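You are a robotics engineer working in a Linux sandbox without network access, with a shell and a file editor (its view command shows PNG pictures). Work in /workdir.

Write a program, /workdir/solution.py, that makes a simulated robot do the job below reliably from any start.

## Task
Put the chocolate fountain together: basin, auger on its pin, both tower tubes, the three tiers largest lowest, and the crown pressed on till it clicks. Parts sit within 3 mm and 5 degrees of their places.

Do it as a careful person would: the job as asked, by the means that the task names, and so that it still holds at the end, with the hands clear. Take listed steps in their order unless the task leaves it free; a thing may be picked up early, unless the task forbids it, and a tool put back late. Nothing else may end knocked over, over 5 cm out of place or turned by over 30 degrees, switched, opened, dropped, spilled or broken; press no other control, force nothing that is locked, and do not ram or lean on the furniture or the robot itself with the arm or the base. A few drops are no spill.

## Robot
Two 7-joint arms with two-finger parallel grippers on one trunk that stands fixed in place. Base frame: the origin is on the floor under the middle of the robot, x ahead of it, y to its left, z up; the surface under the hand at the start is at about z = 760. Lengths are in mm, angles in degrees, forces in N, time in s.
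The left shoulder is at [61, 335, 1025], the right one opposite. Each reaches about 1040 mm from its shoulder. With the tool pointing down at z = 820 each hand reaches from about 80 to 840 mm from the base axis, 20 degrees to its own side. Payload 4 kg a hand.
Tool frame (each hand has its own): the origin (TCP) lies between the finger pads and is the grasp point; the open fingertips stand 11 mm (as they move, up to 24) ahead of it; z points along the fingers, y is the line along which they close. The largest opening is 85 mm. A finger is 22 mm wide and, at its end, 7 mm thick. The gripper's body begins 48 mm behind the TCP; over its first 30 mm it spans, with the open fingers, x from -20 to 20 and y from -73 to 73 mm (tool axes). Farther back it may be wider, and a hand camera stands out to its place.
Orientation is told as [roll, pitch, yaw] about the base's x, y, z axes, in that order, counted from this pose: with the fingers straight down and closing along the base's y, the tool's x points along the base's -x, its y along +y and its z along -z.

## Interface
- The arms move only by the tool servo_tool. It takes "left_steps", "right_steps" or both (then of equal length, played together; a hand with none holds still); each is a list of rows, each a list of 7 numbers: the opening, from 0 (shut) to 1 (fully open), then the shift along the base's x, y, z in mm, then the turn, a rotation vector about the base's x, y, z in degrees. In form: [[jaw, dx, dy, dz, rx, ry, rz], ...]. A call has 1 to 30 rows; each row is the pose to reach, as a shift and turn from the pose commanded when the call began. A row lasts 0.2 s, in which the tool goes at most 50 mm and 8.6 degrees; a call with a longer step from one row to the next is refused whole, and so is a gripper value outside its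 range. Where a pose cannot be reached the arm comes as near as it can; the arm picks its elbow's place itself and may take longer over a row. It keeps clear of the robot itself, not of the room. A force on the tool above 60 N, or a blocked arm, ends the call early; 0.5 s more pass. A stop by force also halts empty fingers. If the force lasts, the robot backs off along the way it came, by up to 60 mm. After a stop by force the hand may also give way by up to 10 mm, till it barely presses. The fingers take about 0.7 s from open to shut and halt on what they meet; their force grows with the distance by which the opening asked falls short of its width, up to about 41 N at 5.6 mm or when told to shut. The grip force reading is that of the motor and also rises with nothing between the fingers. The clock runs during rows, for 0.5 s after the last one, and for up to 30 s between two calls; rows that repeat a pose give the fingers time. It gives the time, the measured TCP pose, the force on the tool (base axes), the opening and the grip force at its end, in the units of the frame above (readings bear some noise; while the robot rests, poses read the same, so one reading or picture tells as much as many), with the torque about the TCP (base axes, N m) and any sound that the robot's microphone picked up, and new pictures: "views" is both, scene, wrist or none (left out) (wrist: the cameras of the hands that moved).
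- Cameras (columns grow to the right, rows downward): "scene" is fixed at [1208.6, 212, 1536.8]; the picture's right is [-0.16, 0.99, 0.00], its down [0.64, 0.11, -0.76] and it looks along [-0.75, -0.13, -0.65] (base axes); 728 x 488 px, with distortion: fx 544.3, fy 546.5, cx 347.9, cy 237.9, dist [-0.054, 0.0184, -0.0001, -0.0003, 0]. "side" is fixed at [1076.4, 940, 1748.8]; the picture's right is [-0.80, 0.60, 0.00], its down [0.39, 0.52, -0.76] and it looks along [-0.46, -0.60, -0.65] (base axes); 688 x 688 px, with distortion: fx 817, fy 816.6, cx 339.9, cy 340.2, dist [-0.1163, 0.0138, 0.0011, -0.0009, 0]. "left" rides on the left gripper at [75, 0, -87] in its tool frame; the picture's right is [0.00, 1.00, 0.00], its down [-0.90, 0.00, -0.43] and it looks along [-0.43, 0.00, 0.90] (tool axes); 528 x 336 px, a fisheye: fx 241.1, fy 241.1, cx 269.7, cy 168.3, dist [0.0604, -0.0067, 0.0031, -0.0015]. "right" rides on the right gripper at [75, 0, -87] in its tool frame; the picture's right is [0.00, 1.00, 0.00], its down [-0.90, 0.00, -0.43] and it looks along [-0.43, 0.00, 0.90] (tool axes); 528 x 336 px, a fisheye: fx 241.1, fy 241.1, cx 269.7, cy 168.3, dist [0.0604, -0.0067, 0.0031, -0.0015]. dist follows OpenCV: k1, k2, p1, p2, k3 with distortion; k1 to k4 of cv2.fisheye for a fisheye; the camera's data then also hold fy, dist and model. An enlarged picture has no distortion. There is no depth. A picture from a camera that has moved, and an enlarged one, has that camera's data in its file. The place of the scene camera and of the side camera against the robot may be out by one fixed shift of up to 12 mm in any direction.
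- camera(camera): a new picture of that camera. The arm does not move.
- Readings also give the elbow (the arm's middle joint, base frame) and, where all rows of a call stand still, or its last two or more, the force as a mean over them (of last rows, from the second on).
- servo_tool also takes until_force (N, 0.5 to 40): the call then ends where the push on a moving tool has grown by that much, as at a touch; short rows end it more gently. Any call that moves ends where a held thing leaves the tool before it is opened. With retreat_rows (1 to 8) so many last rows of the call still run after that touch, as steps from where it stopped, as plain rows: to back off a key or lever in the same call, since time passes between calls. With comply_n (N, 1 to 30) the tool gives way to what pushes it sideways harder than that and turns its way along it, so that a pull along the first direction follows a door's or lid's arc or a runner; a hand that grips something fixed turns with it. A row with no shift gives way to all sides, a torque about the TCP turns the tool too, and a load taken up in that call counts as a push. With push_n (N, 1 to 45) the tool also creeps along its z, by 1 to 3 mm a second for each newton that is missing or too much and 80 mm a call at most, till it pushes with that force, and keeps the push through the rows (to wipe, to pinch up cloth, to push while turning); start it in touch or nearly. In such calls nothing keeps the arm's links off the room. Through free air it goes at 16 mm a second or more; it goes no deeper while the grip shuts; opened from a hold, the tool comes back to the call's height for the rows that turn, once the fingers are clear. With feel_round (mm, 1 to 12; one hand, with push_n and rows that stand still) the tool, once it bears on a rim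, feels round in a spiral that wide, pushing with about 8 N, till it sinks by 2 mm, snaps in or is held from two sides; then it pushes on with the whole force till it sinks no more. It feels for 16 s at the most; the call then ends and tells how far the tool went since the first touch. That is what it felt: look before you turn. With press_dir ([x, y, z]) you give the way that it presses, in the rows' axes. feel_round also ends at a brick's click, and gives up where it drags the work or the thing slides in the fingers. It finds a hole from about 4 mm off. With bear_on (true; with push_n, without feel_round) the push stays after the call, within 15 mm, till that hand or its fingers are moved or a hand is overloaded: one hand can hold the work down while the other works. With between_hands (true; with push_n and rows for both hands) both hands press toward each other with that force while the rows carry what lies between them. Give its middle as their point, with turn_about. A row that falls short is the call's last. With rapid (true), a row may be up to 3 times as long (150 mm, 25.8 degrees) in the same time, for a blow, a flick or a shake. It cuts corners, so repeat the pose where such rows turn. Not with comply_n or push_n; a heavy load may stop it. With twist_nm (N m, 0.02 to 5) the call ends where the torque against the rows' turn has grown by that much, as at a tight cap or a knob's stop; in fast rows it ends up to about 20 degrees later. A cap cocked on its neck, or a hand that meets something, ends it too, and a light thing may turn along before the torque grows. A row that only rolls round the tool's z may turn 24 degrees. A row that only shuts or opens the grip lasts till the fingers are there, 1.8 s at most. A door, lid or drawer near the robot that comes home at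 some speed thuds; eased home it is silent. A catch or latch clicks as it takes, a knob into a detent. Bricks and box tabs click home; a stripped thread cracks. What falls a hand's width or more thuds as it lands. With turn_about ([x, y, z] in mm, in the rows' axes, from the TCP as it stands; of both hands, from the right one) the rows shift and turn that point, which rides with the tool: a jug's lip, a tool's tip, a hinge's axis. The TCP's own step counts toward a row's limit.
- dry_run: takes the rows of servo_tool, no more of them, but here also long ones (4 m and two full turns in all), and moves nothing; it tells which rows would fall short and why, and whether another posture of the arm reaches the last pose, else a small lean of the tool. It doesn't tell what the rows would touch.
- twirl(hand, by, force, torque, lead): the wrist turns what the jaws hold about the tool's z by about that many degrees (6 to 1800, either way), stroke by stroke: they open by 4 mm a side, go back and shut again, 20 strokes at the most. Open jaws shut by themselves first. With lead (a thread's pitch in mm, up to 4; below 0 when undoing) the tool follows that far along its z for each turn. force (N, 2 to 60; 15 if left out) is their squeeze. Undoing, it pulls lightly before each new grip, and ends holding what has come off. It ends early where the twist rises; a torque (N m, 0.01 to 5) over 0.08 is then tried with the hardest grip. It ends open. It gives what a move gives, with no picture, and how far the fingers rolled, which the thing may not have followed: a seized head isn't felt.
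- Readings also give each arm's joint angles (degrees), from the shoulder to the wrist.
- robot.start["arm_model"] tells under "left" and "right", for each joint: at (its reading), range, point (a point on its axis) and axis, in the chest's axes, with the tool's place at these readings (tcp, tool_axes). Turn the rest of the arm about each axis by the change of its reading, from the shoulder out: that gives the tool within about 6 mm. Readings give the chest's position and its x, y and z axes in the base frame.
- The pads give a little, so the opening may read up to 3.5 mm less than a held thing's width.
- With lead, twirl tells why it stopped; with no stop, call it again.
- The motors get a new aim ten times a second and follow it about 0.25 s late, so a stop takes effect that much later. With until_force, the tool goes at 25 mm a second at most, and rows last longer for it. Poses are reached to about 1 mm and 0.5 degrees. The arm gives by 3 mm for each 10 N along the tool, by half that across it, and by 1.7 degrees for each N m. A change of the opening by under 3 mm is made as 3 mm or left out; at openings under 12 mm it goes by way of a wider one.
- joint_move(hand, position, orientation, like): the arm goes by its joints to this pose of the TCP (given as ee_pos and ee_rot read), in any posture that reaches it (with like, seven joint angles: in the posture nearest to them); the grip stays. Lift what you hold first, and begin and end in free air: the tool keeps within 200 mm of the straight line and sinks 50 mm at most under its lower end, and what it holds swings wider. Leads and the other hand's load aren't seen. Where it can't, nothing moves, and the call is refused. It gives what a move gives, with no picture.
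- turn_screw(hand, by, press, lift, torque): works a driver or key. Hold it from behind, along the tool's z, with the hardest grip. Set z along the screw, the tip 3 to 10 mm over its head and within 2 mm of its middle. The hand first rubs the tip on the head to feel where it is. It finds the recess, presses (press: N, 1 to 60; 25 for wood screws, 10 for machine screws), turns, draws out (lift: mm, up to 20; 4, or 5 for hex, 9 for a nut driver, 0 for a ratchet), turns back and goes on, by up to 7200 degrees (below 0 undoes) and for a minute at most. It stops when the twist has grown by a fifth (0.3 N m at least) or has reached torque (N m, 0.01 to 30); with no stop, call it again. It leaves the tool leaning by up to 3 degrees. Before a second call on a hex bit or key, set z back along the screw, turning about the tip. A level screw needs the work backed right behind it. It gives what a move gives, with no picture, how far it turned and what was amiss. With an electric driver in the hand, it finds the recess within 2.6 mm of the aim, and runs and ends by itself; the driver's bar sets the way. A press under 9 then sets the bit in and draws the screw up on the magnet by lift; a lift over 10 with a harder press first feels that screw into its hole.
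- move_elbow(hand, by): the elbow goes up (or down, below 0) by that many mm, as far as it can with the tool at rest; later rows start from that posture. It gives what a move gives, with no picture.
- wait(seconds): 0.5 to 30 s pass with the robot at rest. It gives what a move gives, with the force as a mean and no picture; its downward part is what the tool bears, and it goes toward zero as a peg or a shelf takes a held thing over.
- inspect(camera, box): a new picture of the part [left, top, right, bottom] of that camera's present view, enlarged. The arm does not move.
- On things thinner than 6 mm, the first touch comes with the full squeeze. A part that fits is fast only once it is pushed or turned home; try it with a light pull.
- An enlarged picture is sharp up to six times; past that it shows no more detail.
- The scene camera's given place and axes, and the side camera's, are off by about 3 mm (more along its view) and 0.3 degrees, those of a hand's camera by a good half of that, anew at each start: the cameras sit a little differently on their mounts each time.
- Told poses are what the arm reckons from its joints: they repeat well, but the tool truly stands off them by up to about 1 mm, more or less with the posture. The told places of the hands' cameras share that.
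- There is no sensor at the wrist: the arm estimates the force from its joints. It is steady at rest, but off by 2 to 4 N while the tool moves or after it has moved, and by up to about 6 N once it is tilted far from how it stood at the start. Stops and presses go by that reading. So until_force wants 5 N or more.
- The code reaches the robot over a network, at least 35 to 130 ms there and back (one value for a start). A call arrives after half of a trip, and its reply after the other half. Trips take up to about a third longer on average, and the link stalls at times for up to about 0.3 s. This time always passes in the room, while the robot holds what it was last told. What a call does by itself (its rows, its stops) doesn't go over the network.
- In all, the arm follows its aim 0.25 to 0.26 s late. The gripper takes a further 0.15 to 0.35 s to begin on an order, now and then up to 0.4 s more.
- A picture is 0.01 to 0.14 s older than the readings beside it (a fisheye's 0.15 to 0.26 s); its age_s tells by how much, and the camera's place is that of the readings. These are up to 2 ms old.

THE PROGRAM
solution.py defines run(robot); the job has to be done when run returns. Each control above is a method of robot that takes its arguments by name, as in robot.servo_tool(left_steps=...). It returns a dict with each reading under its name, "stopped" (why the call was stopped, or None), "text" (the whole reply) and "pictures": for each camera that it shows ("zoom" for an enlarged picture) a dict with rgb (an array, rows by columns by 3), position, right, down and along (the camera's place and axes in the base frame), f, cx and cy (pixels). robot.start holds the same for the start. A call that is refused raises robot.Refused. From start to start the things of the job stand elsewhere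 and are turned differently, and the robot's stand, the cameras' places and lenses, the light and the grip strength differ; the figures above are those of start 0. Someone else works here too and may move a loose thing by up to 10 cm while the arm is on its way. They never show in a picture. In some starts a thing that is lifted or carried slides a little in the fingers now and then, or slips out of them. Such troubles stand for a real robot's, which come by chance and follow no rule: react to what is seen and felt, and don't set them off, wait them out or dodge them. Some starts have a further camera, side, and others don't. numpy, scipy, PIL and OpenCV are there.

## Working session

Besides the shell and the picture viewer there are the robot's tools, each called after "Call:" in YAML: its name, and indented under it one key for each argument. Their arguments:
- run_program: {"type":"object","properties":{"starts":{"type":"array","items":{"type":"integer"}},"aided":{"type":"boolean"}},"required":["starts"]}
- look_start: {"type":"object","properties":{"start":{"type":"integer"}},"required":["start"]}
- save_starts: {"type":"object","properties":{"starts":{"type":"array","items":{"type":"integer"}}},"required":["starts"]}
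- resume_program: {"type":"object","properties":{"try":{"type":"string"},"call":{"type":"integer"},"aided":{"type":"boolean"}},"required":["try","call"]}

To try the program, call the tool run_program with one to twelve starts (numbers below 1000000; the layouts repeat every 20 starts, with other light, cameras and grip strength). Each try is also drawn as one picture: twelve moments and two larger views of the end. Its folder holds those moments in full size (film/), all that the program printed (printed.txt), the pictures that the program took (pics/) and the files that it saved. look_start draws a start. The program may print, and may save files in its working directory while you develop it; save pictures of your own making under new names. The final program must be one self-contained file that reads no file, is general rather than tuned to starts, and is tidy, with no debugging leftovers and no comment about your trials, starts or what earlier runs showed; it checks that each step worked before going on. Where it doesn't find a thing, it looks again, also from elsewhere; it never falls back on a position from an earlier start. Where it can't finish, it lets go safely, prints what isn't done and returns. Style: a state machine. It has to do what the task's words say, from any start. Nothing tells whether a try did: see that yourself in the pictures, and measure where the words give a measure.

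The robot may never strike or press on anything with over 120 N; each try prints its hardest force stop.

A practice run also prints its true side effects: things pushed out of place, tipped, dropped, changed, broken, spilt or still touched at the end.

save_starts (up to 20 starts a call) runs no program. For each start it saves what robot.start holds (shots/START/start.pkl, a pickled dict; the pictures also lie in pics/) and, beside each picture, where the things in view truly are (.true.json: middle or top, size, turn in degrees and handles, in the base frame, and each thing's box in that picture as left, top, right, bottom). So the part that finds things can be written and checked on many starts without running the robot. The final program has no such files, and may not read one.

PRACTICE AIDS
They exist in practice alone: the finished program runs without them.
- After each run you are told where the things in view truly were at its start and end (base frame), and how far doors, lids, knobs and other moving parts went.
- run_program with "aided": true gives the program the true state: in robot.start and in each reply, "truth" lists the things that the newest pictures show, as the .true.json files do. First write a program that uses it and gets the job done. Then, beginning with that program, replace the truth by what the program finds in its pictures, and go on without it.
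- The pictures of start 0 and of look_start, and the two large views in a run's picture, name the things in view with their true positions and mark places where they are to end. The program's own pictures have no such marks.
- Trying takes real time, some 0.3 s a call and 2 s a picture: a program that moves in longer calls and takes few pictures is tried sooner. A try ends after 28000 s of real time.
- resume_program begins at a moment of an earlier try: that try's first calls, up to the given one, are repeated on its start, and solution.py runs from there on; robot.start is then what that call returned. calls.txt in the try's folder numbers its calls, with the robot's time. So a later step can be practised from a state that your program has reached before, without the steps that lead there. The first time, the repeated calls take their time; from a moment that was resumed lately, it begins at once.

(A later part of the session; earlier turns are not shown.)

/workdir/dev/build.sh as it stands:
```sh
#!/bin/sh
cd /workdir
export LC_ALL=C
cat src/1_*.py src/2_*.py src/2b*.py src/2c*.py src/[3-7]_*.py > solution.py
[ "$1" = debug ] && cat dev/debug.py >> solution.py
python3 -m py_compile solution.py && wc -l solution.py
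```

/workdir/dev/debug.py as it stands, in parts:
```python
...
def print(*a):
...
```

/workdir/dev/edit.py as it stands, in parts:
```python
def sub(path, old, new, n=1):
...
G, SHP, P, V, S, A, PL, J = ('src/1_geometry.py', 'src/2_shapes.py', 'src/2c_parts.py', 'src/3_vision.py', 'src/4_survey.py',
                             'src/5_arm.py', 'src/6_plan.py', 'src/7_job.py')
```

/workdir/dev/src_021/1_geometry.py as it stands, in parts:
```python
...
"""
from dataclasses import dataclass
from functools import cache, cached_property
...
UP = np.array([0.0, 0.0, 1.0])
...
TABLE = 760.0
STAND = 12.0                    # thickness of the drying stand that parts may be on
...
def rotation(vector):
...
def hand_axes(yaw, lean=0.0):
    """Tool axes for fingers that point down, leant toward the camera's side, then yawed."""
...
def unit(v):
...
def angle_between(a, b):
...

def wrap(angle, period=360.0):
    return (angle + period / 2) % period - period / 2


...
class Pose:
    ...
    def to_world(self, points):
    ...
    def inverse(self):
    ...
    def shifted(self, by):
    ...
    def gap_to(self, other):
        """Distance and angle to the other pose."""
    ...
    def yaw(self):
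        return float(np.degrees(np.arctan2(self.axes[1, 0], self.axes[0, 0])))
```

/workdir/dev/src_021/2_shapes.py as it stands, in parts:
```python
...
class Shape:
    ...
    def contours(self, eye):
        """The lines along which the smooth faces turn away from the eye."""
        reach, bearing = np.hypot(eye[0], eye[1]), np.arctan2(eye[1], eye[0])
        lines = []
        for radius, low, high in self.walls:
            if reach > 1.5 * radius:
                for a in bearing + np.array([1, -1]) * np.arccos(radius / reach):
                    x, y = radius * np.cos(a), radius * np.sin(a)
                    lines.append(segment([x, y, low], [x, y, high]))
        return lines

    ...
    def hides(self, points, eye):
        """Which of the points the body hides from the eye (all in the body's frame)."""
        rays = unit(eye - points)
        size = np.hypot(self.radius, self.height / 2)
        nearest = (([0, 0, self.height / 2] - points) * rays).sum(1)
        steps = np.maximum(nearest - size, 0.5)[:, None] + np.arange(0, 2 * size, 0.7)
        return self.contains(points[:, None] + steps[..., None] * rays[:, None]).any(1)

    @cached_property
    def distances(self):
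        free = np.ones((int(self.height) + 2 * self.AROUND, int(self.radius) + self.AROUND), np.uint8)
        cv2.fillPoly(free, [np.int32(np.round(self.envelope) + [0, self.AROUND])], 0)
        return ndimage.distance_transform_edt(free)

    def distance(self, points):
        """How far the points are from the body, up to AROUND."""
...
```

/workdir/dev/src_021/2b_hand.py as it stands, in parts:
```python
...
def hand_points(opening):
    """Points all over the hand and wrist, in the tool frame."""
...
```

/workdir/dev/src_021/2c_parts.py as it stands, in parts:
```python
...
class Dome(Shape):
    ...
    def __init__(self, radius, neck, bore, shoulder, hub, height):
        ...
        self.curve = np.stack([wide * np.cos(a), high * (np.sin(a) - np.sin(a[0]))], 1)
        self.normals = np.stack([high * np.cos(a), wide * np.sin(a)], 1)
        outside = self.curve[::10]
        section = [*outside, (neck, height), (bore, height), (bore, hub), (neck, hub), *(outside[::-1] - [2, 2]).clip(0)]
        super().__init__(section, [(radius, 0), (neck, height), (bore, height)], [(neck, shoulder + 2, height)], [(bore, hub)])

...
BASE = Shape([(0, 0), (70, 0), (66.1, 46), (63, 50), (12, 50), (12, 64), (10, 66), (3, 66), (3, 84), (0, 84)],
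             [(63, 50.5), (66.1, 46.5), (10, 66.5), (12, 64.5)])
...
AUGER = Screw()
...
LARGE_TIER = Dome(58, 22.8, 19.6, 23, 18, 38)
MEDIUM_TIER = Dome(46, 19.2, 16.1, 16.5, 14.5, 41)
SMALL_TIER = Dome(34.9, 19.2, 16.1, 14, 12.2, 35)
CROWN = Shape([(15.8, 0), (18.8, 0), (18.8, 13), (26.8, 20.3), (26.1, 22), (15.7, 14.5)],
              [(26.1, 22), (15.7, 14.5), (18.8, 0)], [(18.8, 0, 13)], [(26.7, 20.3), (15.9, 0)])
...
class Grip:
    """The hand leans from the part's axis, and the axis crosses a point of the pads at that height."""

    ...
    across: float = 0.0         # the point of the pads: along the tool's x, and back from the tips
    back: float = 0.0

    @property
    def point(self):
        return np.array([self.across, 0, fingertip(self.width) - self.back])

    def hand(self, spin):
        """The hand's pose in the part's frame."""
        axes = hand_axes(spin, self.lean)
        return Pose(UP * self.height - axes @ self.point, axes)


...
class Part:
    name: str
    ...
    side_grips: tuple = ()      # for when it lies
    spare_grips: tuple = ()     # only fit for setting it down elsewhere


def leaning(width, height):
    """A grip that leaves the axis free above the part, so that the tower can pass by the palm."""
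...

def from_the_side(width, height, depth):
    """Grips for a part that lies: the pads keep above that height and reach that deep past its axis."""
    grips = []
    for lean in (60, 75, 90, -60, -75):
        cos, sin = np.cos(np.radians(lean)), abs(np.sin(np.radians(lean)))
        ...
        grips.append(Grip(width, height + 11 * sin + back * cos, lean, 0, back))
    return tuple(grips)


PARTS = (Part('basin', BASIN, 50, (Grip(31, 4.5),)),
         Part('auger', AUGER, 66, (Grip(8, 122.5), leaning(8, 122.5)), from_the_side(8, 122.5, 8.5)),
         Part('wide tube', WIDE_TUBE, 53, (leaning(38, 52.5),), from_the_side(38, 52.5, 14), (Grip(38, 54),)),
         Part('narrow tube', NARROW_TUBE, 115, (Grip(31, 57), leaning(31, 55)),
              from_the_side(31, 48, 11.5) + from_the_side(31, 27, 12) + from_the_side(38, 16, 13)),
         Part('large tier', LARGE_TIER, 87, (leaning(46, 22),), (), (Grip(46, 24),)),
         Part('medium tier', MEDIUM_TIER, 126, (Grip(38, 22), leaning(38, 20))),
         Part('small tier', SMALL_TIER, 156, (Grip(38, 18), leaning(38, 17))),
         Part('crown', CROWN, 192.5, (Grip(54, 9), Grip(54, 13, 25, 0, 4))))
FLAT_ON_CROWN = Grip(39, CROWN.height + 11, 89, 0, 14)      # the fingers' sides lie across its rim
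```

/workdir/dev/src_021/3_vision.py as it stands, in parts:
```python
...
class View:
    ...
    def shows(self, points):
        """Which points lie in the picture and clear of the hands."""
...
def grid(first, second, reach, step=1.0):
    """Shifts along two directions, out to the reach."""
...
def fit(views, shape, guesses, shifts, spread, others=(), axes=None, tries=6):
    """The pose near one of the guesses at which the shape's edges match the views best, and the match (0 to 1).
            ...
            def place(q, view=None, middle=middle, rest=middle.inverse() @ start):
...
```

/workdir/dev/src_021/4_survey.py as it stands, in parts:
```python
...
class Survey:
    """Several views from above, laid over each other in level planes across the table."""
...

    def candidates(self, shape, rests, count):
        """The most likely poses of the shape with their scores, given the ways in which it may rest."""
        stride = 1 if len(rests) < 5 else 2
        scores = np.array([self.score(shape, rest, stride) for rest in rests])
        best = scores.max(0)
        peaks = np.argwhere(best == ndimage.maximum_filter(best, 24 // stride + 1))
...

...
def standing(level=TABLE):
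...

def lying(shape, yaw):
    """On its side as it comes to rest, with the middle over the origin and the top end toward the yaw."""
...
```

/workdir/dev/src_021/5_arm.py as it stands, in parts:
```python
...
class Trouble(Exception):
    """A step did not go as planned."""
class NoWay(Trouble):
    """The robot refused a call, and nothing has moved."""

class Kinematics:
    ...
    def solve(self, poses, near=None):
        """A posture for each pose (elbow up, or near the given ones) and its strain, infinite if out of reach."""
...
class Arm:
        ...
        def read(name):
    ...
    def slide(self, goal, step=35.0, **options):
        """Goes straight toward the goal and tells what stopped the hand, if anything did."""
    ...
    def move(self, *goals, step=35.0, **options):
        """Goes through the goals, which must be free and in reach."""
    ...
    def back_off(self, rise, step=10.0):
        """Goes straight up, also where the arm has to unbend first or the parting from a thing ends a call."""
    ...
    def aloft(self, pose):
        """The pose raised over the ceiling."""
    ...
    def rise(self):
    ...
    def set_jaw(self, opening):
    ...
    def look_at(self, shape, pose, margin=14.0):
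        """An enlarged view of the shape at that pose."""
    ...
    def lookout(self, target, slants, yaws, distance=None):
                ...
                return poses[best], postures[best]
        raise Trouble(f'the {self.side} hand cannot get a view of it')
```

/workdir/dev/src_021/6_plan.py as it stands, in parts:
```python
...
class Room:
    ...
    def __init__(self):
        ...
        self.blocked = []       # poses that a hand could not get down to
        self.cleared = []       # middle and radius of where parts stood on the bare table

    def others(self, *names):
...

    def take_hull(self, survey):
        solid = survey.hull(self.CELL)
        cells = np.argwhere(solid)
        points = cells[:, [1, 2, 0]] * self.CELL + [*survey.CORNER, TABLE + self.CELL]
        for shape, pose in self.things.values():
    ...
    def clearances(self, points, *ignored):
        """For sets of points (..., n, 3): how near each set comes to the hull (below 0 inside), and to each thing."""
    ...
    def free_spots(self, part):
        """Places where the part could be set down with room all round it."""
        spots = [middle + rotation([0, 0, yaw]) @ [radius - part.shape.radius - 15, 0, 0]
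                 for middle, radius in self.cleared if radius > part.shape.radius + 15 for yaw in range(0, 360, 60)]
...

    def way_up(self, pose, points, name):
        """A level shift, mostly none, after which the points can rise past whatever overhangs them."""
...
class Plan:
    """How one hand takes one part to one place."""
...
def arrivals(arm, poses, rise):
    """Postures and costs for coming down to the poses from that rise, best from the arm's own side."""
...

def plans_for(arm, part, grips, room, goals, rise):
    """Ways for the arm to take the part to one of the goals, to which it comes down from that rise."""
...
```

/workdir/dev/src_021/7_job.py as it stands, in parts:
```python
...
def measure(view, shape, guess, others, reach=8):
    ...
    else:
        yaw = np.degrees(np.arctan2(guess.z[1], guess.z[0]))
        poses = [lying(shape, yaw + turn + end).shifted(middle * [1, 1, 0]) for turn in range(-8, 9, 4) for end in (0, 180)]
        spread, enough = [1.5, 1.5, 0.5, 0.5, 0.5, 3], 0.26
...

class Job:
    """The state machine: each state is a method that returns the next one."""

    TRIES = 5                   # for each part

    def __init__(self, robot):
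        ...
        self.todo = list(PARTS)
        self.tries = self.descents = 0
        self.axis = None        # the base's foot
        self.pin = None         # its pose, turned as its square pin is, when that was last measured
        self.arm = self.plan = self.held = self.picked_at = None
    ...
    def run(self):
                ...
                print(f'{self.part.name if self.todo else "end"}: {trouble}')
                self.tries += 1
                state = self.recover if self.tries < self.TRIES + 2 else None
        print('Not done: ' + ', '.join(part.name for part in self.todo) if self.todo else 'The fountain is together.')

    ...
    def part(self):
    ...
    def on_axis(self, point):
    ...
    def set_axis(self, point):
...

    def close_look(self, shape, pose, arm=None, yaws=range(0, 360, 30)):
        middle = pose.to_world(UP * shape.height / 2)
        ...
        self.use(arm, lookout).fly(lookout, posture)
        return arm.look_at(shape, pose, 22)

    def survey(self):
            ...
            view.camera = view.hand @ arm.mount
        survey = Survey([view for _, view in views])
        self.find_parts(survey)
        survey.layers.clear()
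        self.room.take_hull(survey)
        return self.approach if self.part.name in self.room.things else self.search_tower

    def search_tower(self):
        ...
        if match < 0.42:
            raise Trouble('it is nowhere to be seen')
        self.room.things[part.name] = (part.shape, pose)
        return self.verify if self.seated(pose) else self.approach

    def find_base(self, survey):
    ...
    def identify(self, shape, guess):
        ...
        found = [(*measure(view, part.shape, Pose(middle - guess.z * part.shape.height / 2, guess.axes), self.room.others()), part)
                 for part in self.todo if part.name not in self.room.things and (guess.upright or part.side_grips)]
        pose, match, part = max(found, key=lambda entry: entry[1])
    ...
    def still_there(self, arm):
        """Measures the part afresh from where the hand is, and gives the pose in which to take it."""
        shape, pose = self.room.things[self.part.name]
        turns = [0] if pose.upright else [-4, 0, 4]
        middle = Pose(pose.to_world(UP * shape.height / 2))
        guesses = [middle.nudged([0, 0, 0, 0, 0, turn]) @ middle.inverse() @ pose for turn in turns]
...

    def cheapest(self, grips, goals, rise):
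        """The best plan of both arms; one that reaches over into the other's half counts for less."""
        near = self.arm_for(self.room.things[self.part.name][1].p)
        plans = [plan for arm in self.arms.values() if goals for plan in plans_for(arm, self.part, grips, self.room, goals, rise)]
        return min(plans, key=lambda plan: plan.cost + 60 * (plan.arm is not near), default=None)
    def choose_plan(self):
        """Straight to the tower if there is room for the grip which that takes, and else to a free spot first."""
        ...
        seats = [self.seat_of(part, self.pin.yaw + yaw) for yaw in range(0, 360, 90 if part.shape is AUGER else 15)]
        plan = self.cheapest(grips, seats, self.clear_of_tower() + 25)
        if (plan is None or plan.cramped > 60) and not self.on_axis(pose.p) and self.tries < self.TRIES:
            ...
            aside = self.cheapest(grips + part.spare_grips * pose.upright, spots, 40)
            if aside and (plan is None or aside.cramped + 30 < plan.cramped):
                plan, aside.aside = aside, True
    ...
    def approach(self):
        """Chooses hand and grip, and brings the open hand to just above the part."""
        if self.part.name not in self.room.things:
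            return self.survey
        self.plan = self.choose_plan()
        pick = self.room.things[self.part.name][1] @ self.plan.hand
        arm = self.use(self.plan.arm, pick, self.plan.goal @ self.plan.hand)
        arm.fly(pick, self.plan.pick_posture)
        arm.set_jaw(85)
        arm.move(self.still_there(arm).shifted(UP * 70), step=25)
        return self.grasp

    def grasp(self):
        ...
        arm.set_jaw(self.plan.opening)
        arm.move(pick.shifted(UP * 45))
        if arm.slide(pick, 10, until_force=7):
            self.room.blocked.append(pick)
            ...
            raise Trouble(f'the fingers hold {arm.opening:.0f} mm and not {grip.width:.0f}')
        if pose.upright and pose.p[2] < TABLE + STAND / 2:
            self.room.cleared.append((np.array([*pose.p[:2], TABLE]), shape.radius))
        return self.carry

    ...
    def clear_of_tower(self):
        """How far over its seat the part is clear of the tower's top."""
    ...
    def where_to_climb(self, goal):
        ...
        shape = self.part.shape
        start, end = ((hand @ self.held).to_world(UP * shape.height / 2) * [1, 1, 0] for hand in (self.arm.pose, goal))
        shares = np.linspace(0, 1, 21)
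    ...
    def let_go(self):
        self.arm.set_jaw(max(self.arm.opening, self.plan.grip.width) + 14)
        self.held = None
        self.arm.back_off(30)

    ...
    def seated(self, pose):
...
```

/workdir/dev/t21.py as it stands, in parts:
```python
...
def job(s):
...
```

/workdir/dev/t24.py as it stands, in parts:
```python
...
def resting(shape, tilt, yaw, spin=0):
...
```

```bash
cd /workdir/dev; cat edit.py; cat press2.py | head -30; cat t21.py; cat > e30.py <<'E'
from edit import *
# ---- parts
sub(P,'''        self.normals = np.stack([high * np.cos(a), wide * np.sin(a)], 1)
''','''        self.normals = np.stack([high * np.cos(a), wide * np.sin(a)], 1)
        self.shoulder = shoulder
''')
sub(P,'''    back: float = 0.0

''','''    back: float = 0.0
    out: float = 0.0            # for a grip on one wall: how far off the axis that point lies, and the wall's slope
    bank: float = 0.0

''')
sub(P,'''        axes = hand_axes(spin, self.lean)
        return Pose(UP * self.height - axes @ self.point, axes)
''','''        axes = rotation([self.bank, 0, 0]) @ hand_axes(0, self.lean)
        return Pose(np.zeros(3), rotation([0, 0, spin])) @ Pose([0, self.out, self.height] - axes @ self.point, axes)
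''')
sub(P,'''    spare_grips: tuple = ()     # only fit for setting it down elsewhere
''','''    spare_grips: tuple = ()     # only fit for setting it down elsewhere
    tipping: float = 0.0        # the tilt at which it may be let go, where the hand cannot turn it upright
''')
sub(P,'''def from_the_side(width, height, depth):''','''def from_the_side(width, height, depth, leans=(60, 75, 90, -60, -75)):''')
sub(P,'''    for lean in (60, 75, 90, -60, -75):''','''    for lean in leans:''')
sub(P,'''    return tuple(grips)

''','''    return tuple(grips)


def by_the_neck(dome):
    return from_the_side(38, dome.shoulder + 1, 9, (60, 75, -60, -75))


def by_the_rim(dome):
    """Grips for a dome that lies open side up: they pinch its wall, one finger inside."""
    rim = dome.curve[0]
    radius, height = next(point for point in dome.curve if np.linalg.norm(point - rim) > 15)
    slope = np.degrees(np.arctan2(rim[0] - radius, height))
    return tuple(Grip(3, height, 180, out=sign * radius, bank=sign * slope) for sign in (1, -1))

''')
sub(P,'''(leaning(46, 22),), (), (Grip(46, 24),)),
         Part('medium tier', MEDIUM_TIER, 126, (Grip(38, 22), leaning(38, 20))),
         Part('small tier', SMALL_TIER, 156, (Grip(38, 18), leaning(38, 17))),
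         Part('crown', CROWN, 192.5, (Grip(54, 9), Grip(54, 13, 25, 0, 4))))''','''(leaning(46, 22),), (), (Grip(46, 24), *by_the_rim(LARGE_TIER)), 60),
         Part('medium tier', MEDIUM_TIER, 126, (Grip(38, 22), leaning(38, 20)), by_the_neck(MEDIUM_TIER), by_the_rim(MEDIUM_TIER), 58),
         Part('small tier', SMALL_TIER, 156, (Grip(38, 18), leaning(38, 17)), by_the_neck(SMALL_TIER), by_the_rim(SMALL_TIER), 56),
         Part('crown', CROWN, 192.5, (Grip(54, 9), Grip(54, 13, 25, 0, 4)), tuple(Grip(54, 21, lean, 0, 9) for lean in (45, 60, -45, -60)),
              (Grip(38, 1, -116, 0, 4),), 68))''')
# ---- survey
sub(S,'''    def candidates(self, shape, rests, count):
        """The most likely poses of the shape with their scores, given the ways in which it may rest."""
        stride = 1 if len(rests) < 5 else 2
        scores = np.array([self.score(shape, rest, stride) for rest in rests])
''','''    def candidates(self, shape, rests, count, before=None):
        """The most likely poses of the shape with their scores, given the ways in which it may rest.

        What an earlier survey already showed counts for little.
        """
        stride = 1 if len(rests) < 5 else 2
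        scores = np.array([self.score(shape, rest, stride) for rest in rests])
        for score, rest in zip(scores, rests if before else []):
            score -= 0.7 * ndimage.maximum_filter(before.score(shape, rest, stride), 3)
''')
s=open(S).read(); i=s.index('def lying(shape')
open(S,'w').write(s[:i]+'''def resting(shape, tilt, yaw, spin=0.0):
    """On the table and tilted toward the yaw, with the middle over the origin."""
    axes = Rotation.from_euler('ZYZ', [yaw, tilt, spin], degrees=True).as_matrix()
    return Pose(UP * (TABLE + shape.middle_height(tilt)) - axes[:, 2] * shape.height / 2, axes)


def lying(shape, yaw):
    return resting(shape, min(np.arange(82, 98, 0.25), key=shape.middle_height), yaw)


def any_way(shape, step, spins=(0,)):
    """The poses in which a part may lie after a fall, about that many degrees apart."""
    round_count = (540 if shape.slender else 360) / step
    return [resting(shape, tilt, yaw, spin) for tilt in range(0, 181, step) if abs(tilt - 90) <= 30 or not shape.slender
            for yaw in np.linspace(0, 360, int(1 + round_count * np.sin(np.radians(tilt))), endpoint=False) for spin in spins]
''')
sub(SHP,'''    @cached_property
    def surface(self):''','''    def middle(self, pose):
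        return pose.to_world(UP * self.height / 2)

    def middle_height(self, tilt):
        """How high its middle lies when it touches the ground at that tilt."""
        r, z = self.envelope.T
        return (r * np.sin(np.radians(tilt)) + (self.height / 2 - z) * np.cos(np.radians(tilt))).max()

    @cached_property
    def surface(self):''')
import re
for f in (V,J):
    s=open(f).read()
    s=re.sub(r'(\w+)\.to_world\(UP \* ((?:part\.)?shape)\.height / 2\)',r'\2.middle(\1)',s)
    s=s.replace('((hand @ self.held).to_world(UP * shape.height / 2) *','(shape.middle(hand @ self.held) *')
    open(f,'w').write(s)
# ---- planning
sub(PL,'''        self.cleared = []       # middle and radius of where parts stood on the bare table
''','''        self.area = None        # the outline of where the parts first stood, all of which is table
''')
sub(PL,'''    def take_hull(self, survey):
''','''    def take_hull(self, survey):
        if self.area is None:
            self.area = cv2.convexHull(np.float32(np.vstack([pose.to_world(shape.surface)[:, :2] for shape, pose in self.others()])))
''')
s=open(PL).read(); i=s.index('        spots = [middle + rot'); j=s.index('    def way_up')
open(PL,'w').write(s[:i]+'''        spots = [np.array([x, y, 0]) for x in range(150, 850, 25) for y in range(-700, 701, 50)
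                 if cv2.pointPolygonTest(self.area, (x, y), True) > 55]
        return [spot for spot in spots if self.clearances(standing().to_world(spot + part.shape.surface), part.name).min() > 45]

'''+s[j:])
s=open(PL).read(); i=s.index('def plans_for')
open(PL,'w').write(s[:i]+'''def way_out(part_pose, hand):
    """The direction in which the open hand comes clear of the part."""
    return part_pose.z if part_pose.upright else -hand.z


def plans_for(arm, part, grips, room, goals_for, rise):
    """Ways for the arm to take the part to one of the goals for that grip, to which it comes down from that rise."""
    pose = room.things[part.name][1]
    spins = np.arange(0, 360, 15) + (0 if pose.upright else bearing(pose.axes[2]))
    for rank, grip in enumerate(grips):
        hands = [grip.hand(spin) for spin in spins]
        picks = [pose @ hand for hand in hands]
        backs = [pick.shifted(70 * way_out(pose, pick)) for pick in picks]
        postures, costs = arm.kinematics.solve(picks)
        costs += arm.kinematics.solve(backs, postures)[1] / 2 + [30 * abs(pick.axes[2, 1]) for pick in picks]
        costs += arm.kinematics.solve([arm.aloft(pick) for pick in picks], postures)[1] / 2 + rank * (4 if pose.upright else 0.3)
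        openings = np.minimum(grip.width + np.array([22, 10]), 85)
        crowding = np.array([room.crowding(picks, hand_points(opening), part.name) for opening in openings]) + [[0], [6]]
        crowding = np.maximum(crowding, room.crowding(backs, hand_points(85), part.name) * (not pose.upright))
        costs += crowding.min(0)
        for k in np.argsort(costs)[:3]:
            if np.isfinite(costs[k]):
                goals = goals_for(hands[k])
                places = [goal @ hands[k] for goal in goals]
                ends, extra = arrivals(arm, places, rise)
                extra += abs(ends - postures[k]).max(1) / 30 + [angle_between(goal.z, UP) for goal in goals]
                for j in np.flatnonzero(np.isfinite(extra)):
                    extra[j] += room.crowding([places[j]], hand_points(grip.width + 14), part.name)[0]
                j = np.argmin(extra)
                if np.isfinite(extra[j]):
                    yield Plan(arm, grip, float(openings[crowding[:, k].argmin()]), hands[k], goals[j], postures[k], ends[j],
                               crowding[:, k].min(), costs[k] + extra[j])
''')
sub(G,'''def wrap(angle''','''def bearing(v):
    return float(np.degrees(np.arctan2(v[1], v[0])))


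def wrap(angle''')
sub(G,'''return float(np.degrees(np.arctan2(self.axes[1, 0], self.axes[0, 0])))''','''return bearing(self.axes[:, 0])''')
sub(SHP,'''reach, bearing = np''','''reach, toward = np''')
sub(SHP,'''for a in bearing +''','''for a in toward +''')
# ---- job
sub(J,'''        yaw = np.degrees(np.arctan2(guess.z[1], guess.z[0]))
        poses = [lying(shape, yaw + turn + end)''','''        poses = [lying(shape, bearing(guess.z) + turn + end)''')
sub(J,'''class Job:''','''def measure_fallen(views, shape, place, others):
    """The pose of a part that lies in any way near the place (a shift from the table's origin), and its match."""
    guesses = [pose.shifted(place) for pose in any_way(shape, 9, range(0, 360, 90 if shape is AUGER else 360))]
    found = []
    for view in views:
        rough, _ = fit([view], shape, guesses, grid(*np.eye(3)[:2], 18, 1.5), [2, 2, 3, 5, 5, 15], others, tries=15)
        along_sight = np.outer(np.arange(-15, 40), unit(view.camera.p - rough.p))
        found.append(fit(views, shape, [rough], along_sight, [1.5, 1.5, 1.5, 3, 3, 10], others))
    pose, match = max(found, key=lambda entry: entry[1])
    gap = pose.to_world(shape.surface)[:, 2].min() - TABLE
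    return pose.shifted(-UP * gap * (gap < 2.5)), match * (gap > -5)


class Job:''')
sub(J,"TRIES = 5  ","TRIES = 7  ")
sub(J,'''        self.tries = self.descents = 0
''','''        self.tries = self.descents = 0
        self.surveys = []       # the views of each
''')
sub(J,'''yaws=range(0, 360, 30)):''','''yaws=range(0, 360, 30), margin=22):''')
sub(J,'''        return arm.look_at(shape, pose, 22)''','''        return arm.look_at(shape, pose, margin)''')
sub(J,'''        survey = Survey([view for _, view in views])
''','''        self.surveys.append([view for _, view in views])
        survey = Survey(self.surveys[-1])
''')
sub(J,'''        return self.approach if self.part.name in self.room.things else self.search_tower
''','''        if self.part.name not in self.room.things:
            return self.search_tower
        return self.search_table if self.tries and not self.room.things[self.part.name][1].upright else self.approach
''')
sub(J,'''            raise Trouble('it is nowhere to be seen')
        self.room.things[part.name] = (part.shape, pose)
        return self.verify if self.seated(pose) else self.approach
''','''            return self.search_table
        self.room.things[part.name] = (part.shape, pose)
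        return self.verify if self.seated(pose) else self.approach

    def changed_places(self):
        """Where the part may have fallen, on the table or in the basin: rough poses and their levels, the best first."""
        shape, now, before = self.part.shape, Survey(self.surveys[-1]), Survey(self.surveys[0])
        places = []
        for level in (0, PARTS[0].seat + 3)[:1 + shape.slender]:
            for score, pose in now.candidates(shape, [rest.shifted(UP * level) for rest in any_way(shape, 15)], 12, before):
                in_basin = np.hypot(*(shape.middle(pose) - self.axis)[:2]) < BASE.radius
                if in_basin if level else not self.room.taken(shape.middle(pose), self.part.name, 'basin'):
                    places.append((score, pose, level))
        return [place[1:] for place in sorted(places, key=lambda place: -place[0])]

    def search_table(self):
        """Looks from three sides at the places that have changed most, for the part in whichever way it has fallen."""
        shape, name = self.room.things.get(self.part.name, [self.part.shape])[0], self.part.name
        places = [(self.room.things.pop(name)[1], 0)] if name in self.room.things else []
        best, best_match = None, 0.27
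        for guess, level in (places + self.changed_places())[:4]:
            views = []
            for yaw in (0, 120, 240):
                with suppress(NoWay):
                    views.append(self.close_look(shape, guess, yaws=yaw + np.array([-30, 0, 30]), margin=35))
            if len(views) > 1:
                pose, match = measure_fallen(views, shape, shape.middle(guess) * [1, 1, 0] + UP * level, self.room.others())
                if match > best_match:
                    best, best_match = pose, match
            if best_match > 0.38:
                break
        if best is None:
            raise Trouble('it is nowhere to be seen')
        self.room.things[name] = (shape, best)
        self.room.take_hull(Survey(self.surveys[-1]))
        return self.approach
''')
sub(J,"shape, name = self.room.things.get(self.part.name, [self.part.shape])[0], self.part.name","shape, name = self.part.shape, self.part.name")
sub(A,"raise Trouble(f'the {self.side} hand cannot get a view of it')","raise NoWay(f'the {self.side} hand cannot get a view of it')")
sub(A,'"""The robot refused a call, and nothing has moved."""','"""The arm has no way to a pose, and nothing has moved."""')
sub(G,"from dataclasses import","from contextlib import suppress\nfrom dataclasses import")
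sub(J,'''                    taken = any(np.hypot(*(middle - shape.middle(pose))[:2]) < shape.radius
                                for shape, pose in self.room.things.values())
''','''                    taken = self.room.taken(middle)
''')
sub(PL,'''    def take_hull(''','''    def taken(self, point, *ignored):
        """Whether a thing that has been found stands over or under the point."""
        return any(np.hypot(*(point - shape.middle(pose))[:2]) < shape.radius for shape, pose in self.others(*ignored))

    def take_hull(''')
sub(J,"(guess.upright or part.side_grips)","(guess.upright or part.shape.slender)")
sub(J,'''    def cheapest(self, grips, goals, rise):''','''    def cheapest(self, grips, goals_for, rise):''')
sub(J,'''if goals for plan in plans_for(arm, self.part, grips, self.room, goals, rise)]''','''for plan in plans_for(arm, self.part, grips, self.room, goals_for, rise)]''')
s=open(J).read(); i=s.index('        plan = self.cheapest(grips, seats'); j=s.index("            if aside and (plan")
open(J,'w').write(s[:i]+'''        plan = self.cheapest(grips, lambda hand: seats, self.clear_of_tower() + 25)
        spots = self.room.free_spots(part)

        def set_aside(hand):
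            """Poses at the free spots, upright or tipped so that the hand is on the upper side."""
            return [resting(part.shape, tilt, yaw, -bearing(hand.z)).shifted(spot)
                    for tilt in {0, 0 if pose.upright else part.tipping} for yaw in range(0, 360, 45) for spot in spots]

        if (plan is None or plan.cramped > 60) and spots and not self.on_axis(pose.p) and self.tries < self.TRIES:
            aside = self.cheapest(grips + part.spare_grips, set_aside, 40)
'''+s[j:])
sub(J,'''        pick = self.room.things[self.part.name][1] @ self.plan.hand
        arm = self.use''','''        shape, pose = self.room.things[self.part.name]
        pick = pose @ self.plan.hand
        arm = self.use''')
sub(J,'''        arm.move(self.still_there(arm).shifted(UP * 70), step=25)
''','''        if arm.view().shows(pose.to_world(shape.surface)).mean() > 0.5:
            pick = self.still_there(arm)
        arm.move(pick.shifted(70 * way_out(pose, pick)), step=25)
''')
sub(J,'''        arm.move(pick.shifted(UP * 45))
        if arm.slide(pick, 10, until_force=7):''','''        arm.move(pick.shifted(45 * way_out(self.room.things[self.part.name][1], pick)))
        if arm.slide(pick, 10, until_force=7) and arm.pose.gap_to(pick)[0] > 2.5:''')
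sub(J,'''        if pose.upright and pose.p[2] < TABLE + STAND / 2:
            self.room.cleared.append((np.array([*pose.p[:2], TABLE]), shape.radius))
''','')
sub(J,'''        shape, pose = self.room.things[self.part.name]
        self.descents = 0
        self.held, self.picked_at = arm.pose.inverse() @ pose, arm.pose''','''        self.descents = 0
        self.held, self.picked_at = arm.pose.inverse() @ self.room.things[self.part.name][1], arm.pose''')
sub(J,'''            self.tries += 1
            return self.approach
''','''            self.tries += 1
            return self.approach if self.plan.goal.upright else self.survey
''')
sub(J,'''        self.arm.set_jaw(max(self.arm.opening, self.plan.grip.width) + 14)
        self.held = None
        self.arm.back_off(30)''','''        arm, upright = self.arm, (self.arm.pose @ self.held).upright
        arm.set_jaw(max(arm.opening, self.plan.grip.width) + 14)
        self.held = None
        if not upright:
            arm.slide(arm.pose.shifted(-45 * arm.pose.z), 6)
        arm.back_off(30)''')
E
python e30.py && cd .. && sh dev/build.sh debug && python -c "import solution" ; rm -f log.txt
```

```text
def sub(path, old, new, n=1):
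    path = '/workdir/' + path
    s = open(path).read()
    assert s.count(old) == n, (path, old, s.count(old))
    open(path, 'w').write(s.replace(old, new))
G, SHP, P, V, S, A, PL, J = ('src/1_geometry.py', 'src/2_shapes.py', 'src/2c_parts.py', 'src/3_vision.py', 'src/4_survey.py',
                             'src/5_arm.py', 'src/6_plan.py', 'src/7_job.py')


import pickle
np.set_printoptions(precision=1, suppress=True, linewidth=200)
PRESS = Grip(39, CROWN.height + 11, 90, 0, 14)
def run(robot):
    class R:
        def __getattr__(s, n): return getattr(robot, n)
    r = R(); r.start = dict(pickle.load(open('/workdir/shots/7/start.pkl', 'rb')))
    r.start.update({k: v for k, v in robot.wait(seconds=0.5).items() if k != 'pictures'})
    arm = Arm(r, 'right'); ims = []
    def note(tag, pic=True):
        print(tag, arm.pose.p, rotation_vector(arm.pose.axes @ poses[k].axes.T), arm.force, arm.opening, arm.sounds)
        if pic and len(ims) < 6: ims.append(robot.inspect(camera='left', box=[228, 175, 308, 255])['pictures']['zoom']['rgb'][:, :, ::-1])
    crown = Pose([455 + DX, 70 + DY, TABLE + 193])
    poses = [crown @ PRESS.hand(spin) for spin in range(0, 360, 15)]
    postures, cost = arm.kinematics.solve(poses)
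    cost += arm.kinematics.solve([arm.aloft(p) for p in poses], postures)[1]
    cost += [max(0, 4 * p.z[1] * SIDE[arm.side]) ** 3 for p in poses]
    k = cost.argmin(); print(cost, k, postures[k], poses[k].z)
    arm.fly(poses[k], postures[k]); note('aloft', False)
    arm.set_jaw(PRESS.width)
    arm.move(poses[k].shifted(UP * 15), step=25); note('over')
    print(arm.slide(poses[k].shifted(-UP * 8), 4, until_force=8)); note('touch')
    for f in (15, 25, 35, 45):
        if 'snap' not in arm.sounds:
            o = arm.call('servo_tool', right_steps=[arm.row(arm.pose)] * 12, push_n=f, press_dir=[0, 0, -1]); note(f'push {f}')
            print([l for l in o['text'].split('\n') if not l.startswith(('left', 'right', 'chest', 'truth'))])
    o = arm.call('servo_tool', right_steps=[arm.row(arm.pose)] * 12, push_n=45, press_dir=[0, 0, -1]); note('push 45')
    arm.back_off(40); note('off')
from hullview import *
import json,time
def truth(s):
    T={}
    for f in glob.glob(f'/workdir/shots/{s}/pics/*.true.json'):
        d=json.load(open(f))
        for t in (d if isinstance(d,list) else d.get('things',d)): T[t['name']]=t
    return T
if not os.path.exists('hull43.npy'):
    D,S=load_survey(sorted(glob.glob('../runs/012_start43/survey*.pkl'))[0])
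    R=Room(); R.things={k:(NAME[n],Pose(p,a)) for k,(n,p,a) in D['things'].items()}; R.take_hull(S); np.save('hull43.npy',R.distances<0)
H=np.load('hull43.npy')
NM={id(v):k for k,v in SH.items()}
class Rb: pass
def job(s):
    r=Rb(); r.start=pickle.load(open(f'/workdir/shots/{s}/start.pkl','rb')); J=Job(r); T=truth(s)
    b=np.array(T['chocolate fountain base']['centre'][:2])
    solid=ndimage.shift(H,[*np.round((b-[455,20])/6),0],order=0)
    pts=np.moveaxis(np.indices(solid.shape),0,-1)*6+[*Survey.CORNER,TABLE+6]
    solid&=~((pts[...,0]<b[0]+115)&(pts[...,1]<b[1]-80))
    st=T.get('drying stand',dict(centre=[b[0]+65,b[1]-220,773],yaw=-90)); loc=Pose(st['centre'],rotation([0,0,st['yaw']])).to_local(pts)
    solid|=(abs(loc[...,0])<92)&(abs(loc[...,1])<30)&(pts[...,2]<790)
    J.set_axis(b)
    for p in PARTS:
        t=T[NM[id(p.shape)]]
        if t['tilt']>30: pose=lying(p.shape,t['yaw']+LY).shifted([*t['centre'][:2],0])
        else: pose=true_pose(t)
        J.room.things[p.name]=(p.shape,pose); solid&=p.shape.distance(pose.to_local(pts))>14
    J.room.distances=np.where(solid,.5-ndimage.distance_transform_edt(solid),ndimage.distance_transform_edt(~solid)-.5)*6
    return J
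LY=0
def play(J,verbose=False):
    out=[]
    while J.todo:
        part=J.part
        try: p=J.choose_plan()
        except Trouble as e: out.append(f'{part.name[:4]} NONE'); p=None
        if p:
            out.append(f"{part.name[:4]} {p.arm.side[0]}{p.grip.lean:.0f} {p.cramped:.0f}/{p.cost:.0f}"+('ASIDE' if p.aside else ''))
            pose=J.room.things[part.name][1]
            if pose.upright and pose.p[2]<766: J.room.cleared.append((pose.p,part.shape.radius))
            if p.aside: J.room.things[part.name]=(part.shape,p.goal); J.tries+=1; continue
        J.todo.pop(0); J.tries=0; J.set_axis(J.axis)
    return ' | '.join(out)
if __name__=='__main__':
    for s in map(int,sys.argv[1:]):
        t0=time.time(); print(s,play(job(s)),round(time.time()-t0),flush=True)Traceback (most recent call last):
  File "/workdir/dev/e30.py", line 65, in <module>
    s=open(S).read(); i=s.index('def lying(shape')
      ~~~~^^^
FileNotFoundError: [Errno 2] No such file or directory: 'src/4_survey.py'
```

```bash
cd /workdir; cp dev/src_021/* src/; echo "import os; os.chdir('/workdir')" >> dev/edit.py; python dev/e30.py && sh dev/build.sh debug && python -c "import solution" ; rm -f log.txt; grep -n "middle(" src/*.py | cut -c1-160
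cd dev; python - <<'E'
import re
s=open('t21.py').read()
s=s.replace("            if pose.upright and pose.p[2]<766: J.room.cleared.append((pose.p,part.shape.radius))\n","")
s=s.replace("    return J\n","    J.pin=Pose(J.axis); J.room.area=cv2.convexHull(np.float32(np.vstack([pose.to_world(shape.surface)[:, :2] for shape, pose in J.room.others()])))\n    return J\n")
open('t21.py','w').write(s)
E
(python t21.py 0 1 2 3 4 5 6 7 8 9 > /tmp/a & python t21.py 10 11 12 13 14 15 16 17 18 19 > /tmp/b; wait); cat /tmp/a /tmp/b
```

```text
1712 solution.py
src/2_shapes.py:74:    def middle(self, pose):
src/3_vision.py:167:            middle = Pose(shape.middle(start), start.axes if axes is None else axes)
src/6_plan.py:19:        return any(np.hypot(*(point - shape.middle(pose))[:2]) < shape.radius for shape, pose in self.others(*ignored))
src/7_job.py:12:    middle = shape.middle(guess)
src/7_job.py:118:        middle = shape.middle(pose)
src/7_job.py:164:                in_basin = np.hypot(*(shape.middle(pose) - self.axis)[:2]) < BASE.radius
src/7_job.py:165:                if in_basin if level else not self.room.taken(shape.middle(pose), self.part.name, 'basin'):
src/7_job.py:180:                pose, match = measure_fallen(views, shape, shape.middle(guess) * [1, 1, 0] + UP * level, self.room.others())
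src/7_job.py:242:                    middle = part.shape.middle(guess)
src/7_job.py:256:        middle = shape.middle(guess)
src/7_job.py:282:        middle = Pose(shape.middle(pose))
src/7_job.py:384:        start, end = (shape.middle(hand @ self.held) * [1, 1, 0] for hand in (self.arm.pose, goal))
0 basi l0 0/17 | auge r0 0/1 | wide r45 0/12 | narr r0 0/10 | larg l45 0/38 | medi r45 0/23 | smal r0 0/21 | crow r0 0/3 17
1 basi l0 0/17 | auge r0 0/1 | wide r45 0/12 | narr r0 0/9 | larg l45 0/38 | medi r45 0/23 | smal r0 0/22 | crow r0 0/3 16
2 basi l0 0/17 | auge r0 0/1 | wide r45 0/12 | narr r0 0/10 | larg l45 0/38 | medi r45 0/23 | smal r0 0/22 | crow r0 0/3 18
3 basi l0 0/17 | auge r0 0/1 | wide r45 0/12 | narr r0 0/9 | larg l45 0/38 | medi r45 0/23 | smal r0 0/22 | crow r0 0/3 17
4 basi l0 0/17 | auge r0 0/1 | wide r45 0/12 | narr r75 4/21 | larg l45 0/38 | medi r45 0/23 | smal r0 0/22 | crow r0 0/3 25
5 basi l0 0/17 | auge r0 0/1 | wide r45 0/12 | narr r0 0/9 | larg l45 0/38 | medi r45 0/23 | smal r0 0/22 | crow r0 0/3 19
6 basi l0 22/39 | auge r0 0/1 | wide r45 0/12 | narr r0 0/9 | larg l45 0/38 | medi r45 0/23 | smal r0 0/22 | crow r0 0/3 18
7 basi l0 0/17 | auge r0 0/1 | wide r45 0/12 | narr r0 0/9 | larg l45 0/38 | medi r45 1/24 | smal r0 0/22 | crow r0 0/3 16
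8 basi l0 0/17 | auge r0 0/1 | wide r45 0/11 | narr r45 0/14 | larg l45 0/39 | medi r45 0/23 | smal r0 0/23 | crow r0 0/3 17
9 basi l0 0/17 | auge r0 0/1 | wide r45 0/11 | narr r0 0/9 | larg l45 0/39 | medi r45 0/23 | smal r0 0/21 | crow r0 0/3 15
10 basi l0 0/17 | auge r0 0/1 | wide r45 0/12 | narr r90 0/22 | larg l45 0/38 | medi r45 0/23 | smal r0 0/21 | crow r0 0/3 24
11 basi l0 0/17 | auge r0 0/3 | wide r45 4/15 | narr r45 0/12 | larg l45 0/38 | medi r45 0/24 | smal r0 0/26 | crow r0 0/6 14
12 basi l0 0/17 | auge r0 0/1 | wide r45 0/11 | narr r0 0/9 | larg l45 0/38 | medi r45 1/24 | smal r0 0/22 | crow r0 0/3 16
13 basi l0 0/17 | auge r0 0/1 | wide r45 0/12 | narr r0 0/9 | larg l45 0/38 | medi r45 0/23 | smal r0 0/22 | crow r0 0/3 16
14 basi l0 0/17 | auge r0 0/1 | wide r0 95/110ASIDE | wide l45 0/11 | narr r0 0/9 | larg l45 0/38 | medi r45 0/23 | smal r0 0/21 | crow r0 0/3 21
15 basi l0 13/30 | auge r0 0/1 | wide r45 0/12 | narr r75 2/19 | larg l45 0/38 | medi r45 0/23 | smal r0 0/22 | crow r0 0/3 27
16 basi l0 0/17 | auge r0 0/1 | wide r75 2/20 | narr r0 0/10 | larg l45 0/38 | medi r45 0/23 | smal r0 0/22 | crow r0 0/3 16
17 basi l0 0/17 | auge r0 0/1 | wide r45 0/12 | narr r0 0/10 | larg l45 0/38 | medi r45 0/23 | smal r0 0/22 | crow r0 0/3 18
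18 basi l0 0/17 | auge r0 0/1 | wide r45 0/12 | narr r0 0/9 | larg l45 0/38 | medi r45 0/23 | smal r0 0/23 | crow r0 0/5 20
19 basi l0 0/17 | auge r0 0/1 | wide r45 0/12 | narr r0 0/9 | larg l45 0/38 | medi r45 0/23 | smal r0 0/21 | crow r0 0/3 11
```

```bash
cd /workdir/dev; cat > t29.py <<'E'
from t21 import *
if sys.argv[1]=='geo':
  for p in PARTS[4:]:
    for g in p.side_grips+p.spare_grips:
        h=g.hand(0); out=[]
        for w in (g.width+10,g.width+22):
            out.append(p.shape.distance(h.to_world(hand_points(min(w,85)))).min())
        down=resting(p.shape,p.tipping,0,-bearing(h.z))@h
        print(p.name,tuple(round(float(x),1) for x in g.__dict__.values()),'gap',np.round(out,1),'set-down clear',round(down.to_world(hand_points(g.width+14))[:,2].min()-TABLE,1),'elev',round(90-angle_between(-down.z,UP)))
  sys.exit()
rng=np.random.default_rng(int(sys.argv[1]))
for idx,tilt in ((4,180),(5,180),(5,123),(6,180),(6,114),(7,180),(7,68),(1,90),(2,100),(3,93))*2:
    s=int(rng.integers(20)); J=job(s); J.todo=list(PARTS[idx:]); J.set_axis(J.axis); part=J.part; J.tries=1
    while 1:
        y=rng.uniform(120,500) if idx==4 else -rng.uniform(110,430)
        pose=resting(part.shape,tilt,rng.uniform(0,360)).shifted([J.axis[0]+rng.uniform(-90,120),J.axis[1]+y,0])
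        if J.room.clearances(pose.to_world(part.shape.surface),part.name).min()>2: break
    J.room.things[part.name]=(part.shape,pose); t0=time.time()
    try:
        p=J.choose_plan(); r=f"{p.arm.side} {p.grip.width:.0f}/{p.grip.lean:.0f} cramped {p.cramped:.0f} cost {p.cost:.0f}"+(f" ASIDE {(p.goal.p-J.axis).round()} t{angle_between(p.goal.z,UP):.0f} {p.pick_posture.round()} {p.place_posture.round()}" if p.aside else '')
    except Trouble as e: r='NONE'
    print(s,part.name,tilt,(pose.p-J.axis)[:2].round(),len(J.room.free_spots(part)),r,round(time.time()-t0),'s',flush=True)
E
python t29.py geo; (python t29.py 0 > /tmp/a & python t29.py 1 > /tmp/b; wait); cat /tmp/a /tmp/b | sort -k2,4
```

```text
large tier (46.0, 24.0, 0.0, 0.0, 0.0, 0.0, 0.0) gap [4.  8.2] set-down clear 54.1 elev 30
large tier (3.0, 11.8, 180.0, 0.0, 0.0, 48.2, 39.7) gap [2.8 8.1] set-down clear 44.6 elev 10
large tier (3.0, 11.8, 180.0, 0.0, 0.0, -48.2, -39.7) gap [2.8 8.1] set-down clear 44.6 elev 10
medium tier (38.0, 29.0, 60.0, 0.0, 4.0, 0.0, 0.0) gap [2.8 5. ] set-down clear 52.1 elev 88
medium tier (38.0, 29.8, 75.0, 0.0, 6.4, 0.0, 0.0) gap [2.8 4.1] set-down clear 47.5 elev 73
medium tier (38.0, 29.0, -60.0, 0.0, 4.0, 0.0, 0.0) gap [2.8 5. ] set-down clear 52.1 elev 88
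medium tier (38.0, 29.8, -75.0, 0.0, 6.4, 0.0, 0.0) gap [2.8 4.1] set-down clear 47.5 elev 73
medium tier (3.0, 10.7, 180.0, 0.0, 0.0, 34.9, 46.1) gap [2.8 7.6] set-down clear 26.3 elev 14
medium tier (3.0, 10.7, 180.0, 0.0, 0.0, -34.9, -46.1) gap [2.8 7.6] set-down clear 26.3 elev 14
small tier (38.0, 26.5, 60.0, 0.0, 4.0, 0.0, 0.0) gap [3.6 7.8] set-down clear 41.1 elev 86
small tier (38.0, 27.3, 75.0, 0.0, 6.4, 0.0, 0.0) gap [2.8 7.1] set-down clear 36.6 elev 71
small tier (38.0, 26.5, -60.0, 0.0, 4.0, 0.0, 0.0) gap [3.6 7.8] set-down clear 41.1 elev 86
small tier (38.0, 27.3, -75.0, 0.0, 6.4, 0.0, 0.0) gap [2.8 7.1] set-down clear 36.6 elev 71
small tier (3.0, 11.3, 180.0, 0.0, 0.0, 24.6, 42.3) gap [1.4 6.7] set-down clear 0.7 elev 8
small tier (3.0, 11.3, 180.0, 0.0, 0.0, -24.6, -42.3) gap [1.4 6.7] set-down clear 0.7 elev 8
crown (54.0, 21.0, 45.0, 0.0, 9.0, 0.0, 0.0) gap [ 5.1 11. ] set-down clear 15.8 elev 67
crown (54.0, 21.0, 60.0, 0.0, 9.0, 0.0, 0.0) gap [ 5.1 11. ] set-down clear 18.2 elev 82
crown (54.0, 21.0, -45.0, 0.0, 9.0, 0.0, 0.0) gap [ 5.1 11. ] set-down clear 15.8 elev 67
crown (54.0, 21.0, -60.0, 0.0, 9.0, 0.0, 0.0) gap [ 5.1 11. ] set-down clear 18.2 elev 82
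crown (38.0, 1.0, -116.0, 0.0, 4.0, 0.0, 0.0) gap [4.1 8.5] set-down clear 8.4 elev 42
0 auger 90 [ 104. -308.] 11 right 8/60 cramped 180 cost 184 5 s
13 auger 90 [  65. -356.] 11 right 8/-60 cramped 73 cost 78 7 s
8 auger 90 [  19. -200.] 13 right 8/90 cramped 10 cost 39 4 s
15 auger 90 [-155. -393.] 7 right 8/-75 cramped 184 cost 190 5 s
12 crown 180 [   7. -428.] 21 right 38/-116 cramped 0 cost 73 ASIDE [ 10. 180.  17.] t68 [-66.  72. -40.  98. -26.  49. 134.] [ 57.  69. -29.  66.  88.  67.  61.] 7 s
12 crown 180 [  47. -424.] 21 right 38/-116 cramped 0 cost 80 ASIDE [-40. 230.  17.] t68 [ 56.  66.  33. 132. 122.  41. 151.] [ 64.  72. -30.  55.  85.  72.  65.] 7 s
15 crown 180 [ 103. -359.] 10 right 38/-116 cramped 70 cost 143 ASIDE [ 60. 180.  17.] t68 [-55.  73. -41.  94. -20.  54. 131.] [ 60.  67. -29.  70.  87.  70.  56.] 5 s
7 crown 180 [ -35. -237.] 11 right 38/-116 cramped 0 cost 75 ASIDE [-12. 223.  17.] t68 [  96.   67.   39.  116.   37.   38. -147.] [  42.   62.  -38.   95.  -53.  -43. -119.] 6 s
11 crown 68 [  -3. -136.] 15 right 54/-45 cramped 5 cost 11 4 s
16 crown 68 [  16. -288.] 11 right 54/60 cramped 23 cost 34 3 s
16 crown 68 [  55. -415.] 11 right 54/60 cramped 0 cost 5 3 s
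8 crown 68 [ -67. -282.] 15 right 54/60 cramped 0 cost 14 2 s
0 large tier 180 [ 34. 460.] 9 left 3/180 cramped 0 cost 83 ASIDE [ 20. 196.  50.] t60 [ -6.  51. -21.  96.  64.  66. -56.] [-48.  72. -31.  83. -37.  79.  50.] 2 s
1 large tier 180 [  5. 248.] 12 left 3/180 cramped 0 cost 84 ASIDE [-30. 196.  50.] t60 [-68.  67. -67. 117.  42.  27. 142.] [-49.  69. -31.  98. -41.  70.  58.] 4 s
17 large tier 180 [-87. 223.] 13 left 3/180 cramped 0 cost 84 ASIDE [ 33. 242.  50.] t60 [-59.  47. -25. 113. -16.  50.  51.] [-67.  63. -14. 125. 103. -66.  94.] 5 s
9 large tier 180 [109. 481.] 14 left 3/180 cramped 0 cost 83 ASIDE [-30. 246.  50.] t60 [-80.  63. -60. 112.  34.  20. 141.] [-53.  68. -30. 106. -40.  67.  63.] 5 s
11 medium tier 123 [ -40. -190.] 11 right 3/180 cramped 0 cost 65 ASIDE [  3. 180.  39.] t58 [ 31.  49. -30.  96.  58.  73.  33.] [ 71.  72.  -7.  68. -82. -74. -48.] 7 s
19 medium tier 123 [-94. -97.] 6 right 38/-75 cramped 0 cost 30 3 s
5 medium tier 123 [  80. -373.] 15 right 38/75 cramped 20 cost 42 3 s
9 medium tier 123 [ -45. -212.] 14 right 38/75 cramped 0 cost 32 2 s
1 medium tier 180 [ -79. -365.] 12 right 3/180 cramped 0 cost 85 ASIDE [-47. 230.  39.] t58 [-65.  48. -26. 120. -37.  40.  55.] [ 73.  73. -22.  72. 102.  89. -51.] 7 s
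10 medium tier 180 [ -21. -351.] 17 right 3/180 cramped 4 cost 91 ASIDE [-72. 180.  39.] t58 [-70.  49. -32. 128. -70.  24.  69.] [ 71.  67. -22.  96. 101.  92. -68.] 6 s
12 medium tier 180 [  37. -370.] 16 right 3/180 cramped 0 cost 85 ASIDE [-72. 180.  39.] t58 [-44.  59. -29.  87. -21.  59.  36.] [ 75.  73. -22.  73. 101.  91. -52.] 10 s
9 medium tier 180 [  49. -375.] 14 right 3/180 cramped 2 cost 87 ASIDE [  3. 180.  39.] t58 [-57.  57. -26.  90. -21.  60.  41.] [ 69.  67. -21.  96. 103.  91. -67.] 6 s
17 narrow tube 93 [-121. -233.] 11 right 31/60 cramped 1 cost 11 7 s
19 narrow tube 93 [  58. -315.] 4 right 31/-75 cramped 1 cost 19 9 s
3 narrow tube 93 [-101. -358.] 16 right 31/75 cramped 180 cost 193 18 s
6 narrow tube 93 [  91. -406.] 7 right 31/75 cramped 6 cost 17 9 s
0 small tier 114 [  26. -402.] 9 right 38/60 cramped 0 cost 27 3 s
10 small tier 114 [ 125. -413.] 17 right 38/-75 cramped 0 cost 29 2 s
10 small tier 114 [ 131. -318.] 17 right 38/75 cramped 11 cost 39 4 s
2 small tier 114 [ -47. -196.] 9 right 38/75 cramped 0 cost 38 2 s
14 small tier 180 [  51. -119.] 14 NONE 9 s
15 small tier 180 [ -35. -239.] 8 NONE 5 s
4 small tier 180 [ -55. -130.] 11 NONE 7 s
8 small tier 180 [ -68. -411.] 13 NONE 6 s
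10 wide tube 100 [ -71. -212.] 14 right 38/-75 cramped 202 cost 213 7 s
15 wide tube 100 [  -8. -342.] 5 right 38/-75 cramped 1 cost 11 3 s
17 wide tube 100 [  70. -355.] 11 right 38/75 cramped 350 cost 360 5 s
2 wide tube 100 [ -95. -414.] 7 right 38/75 cramped 0 cost 11 3 s
```

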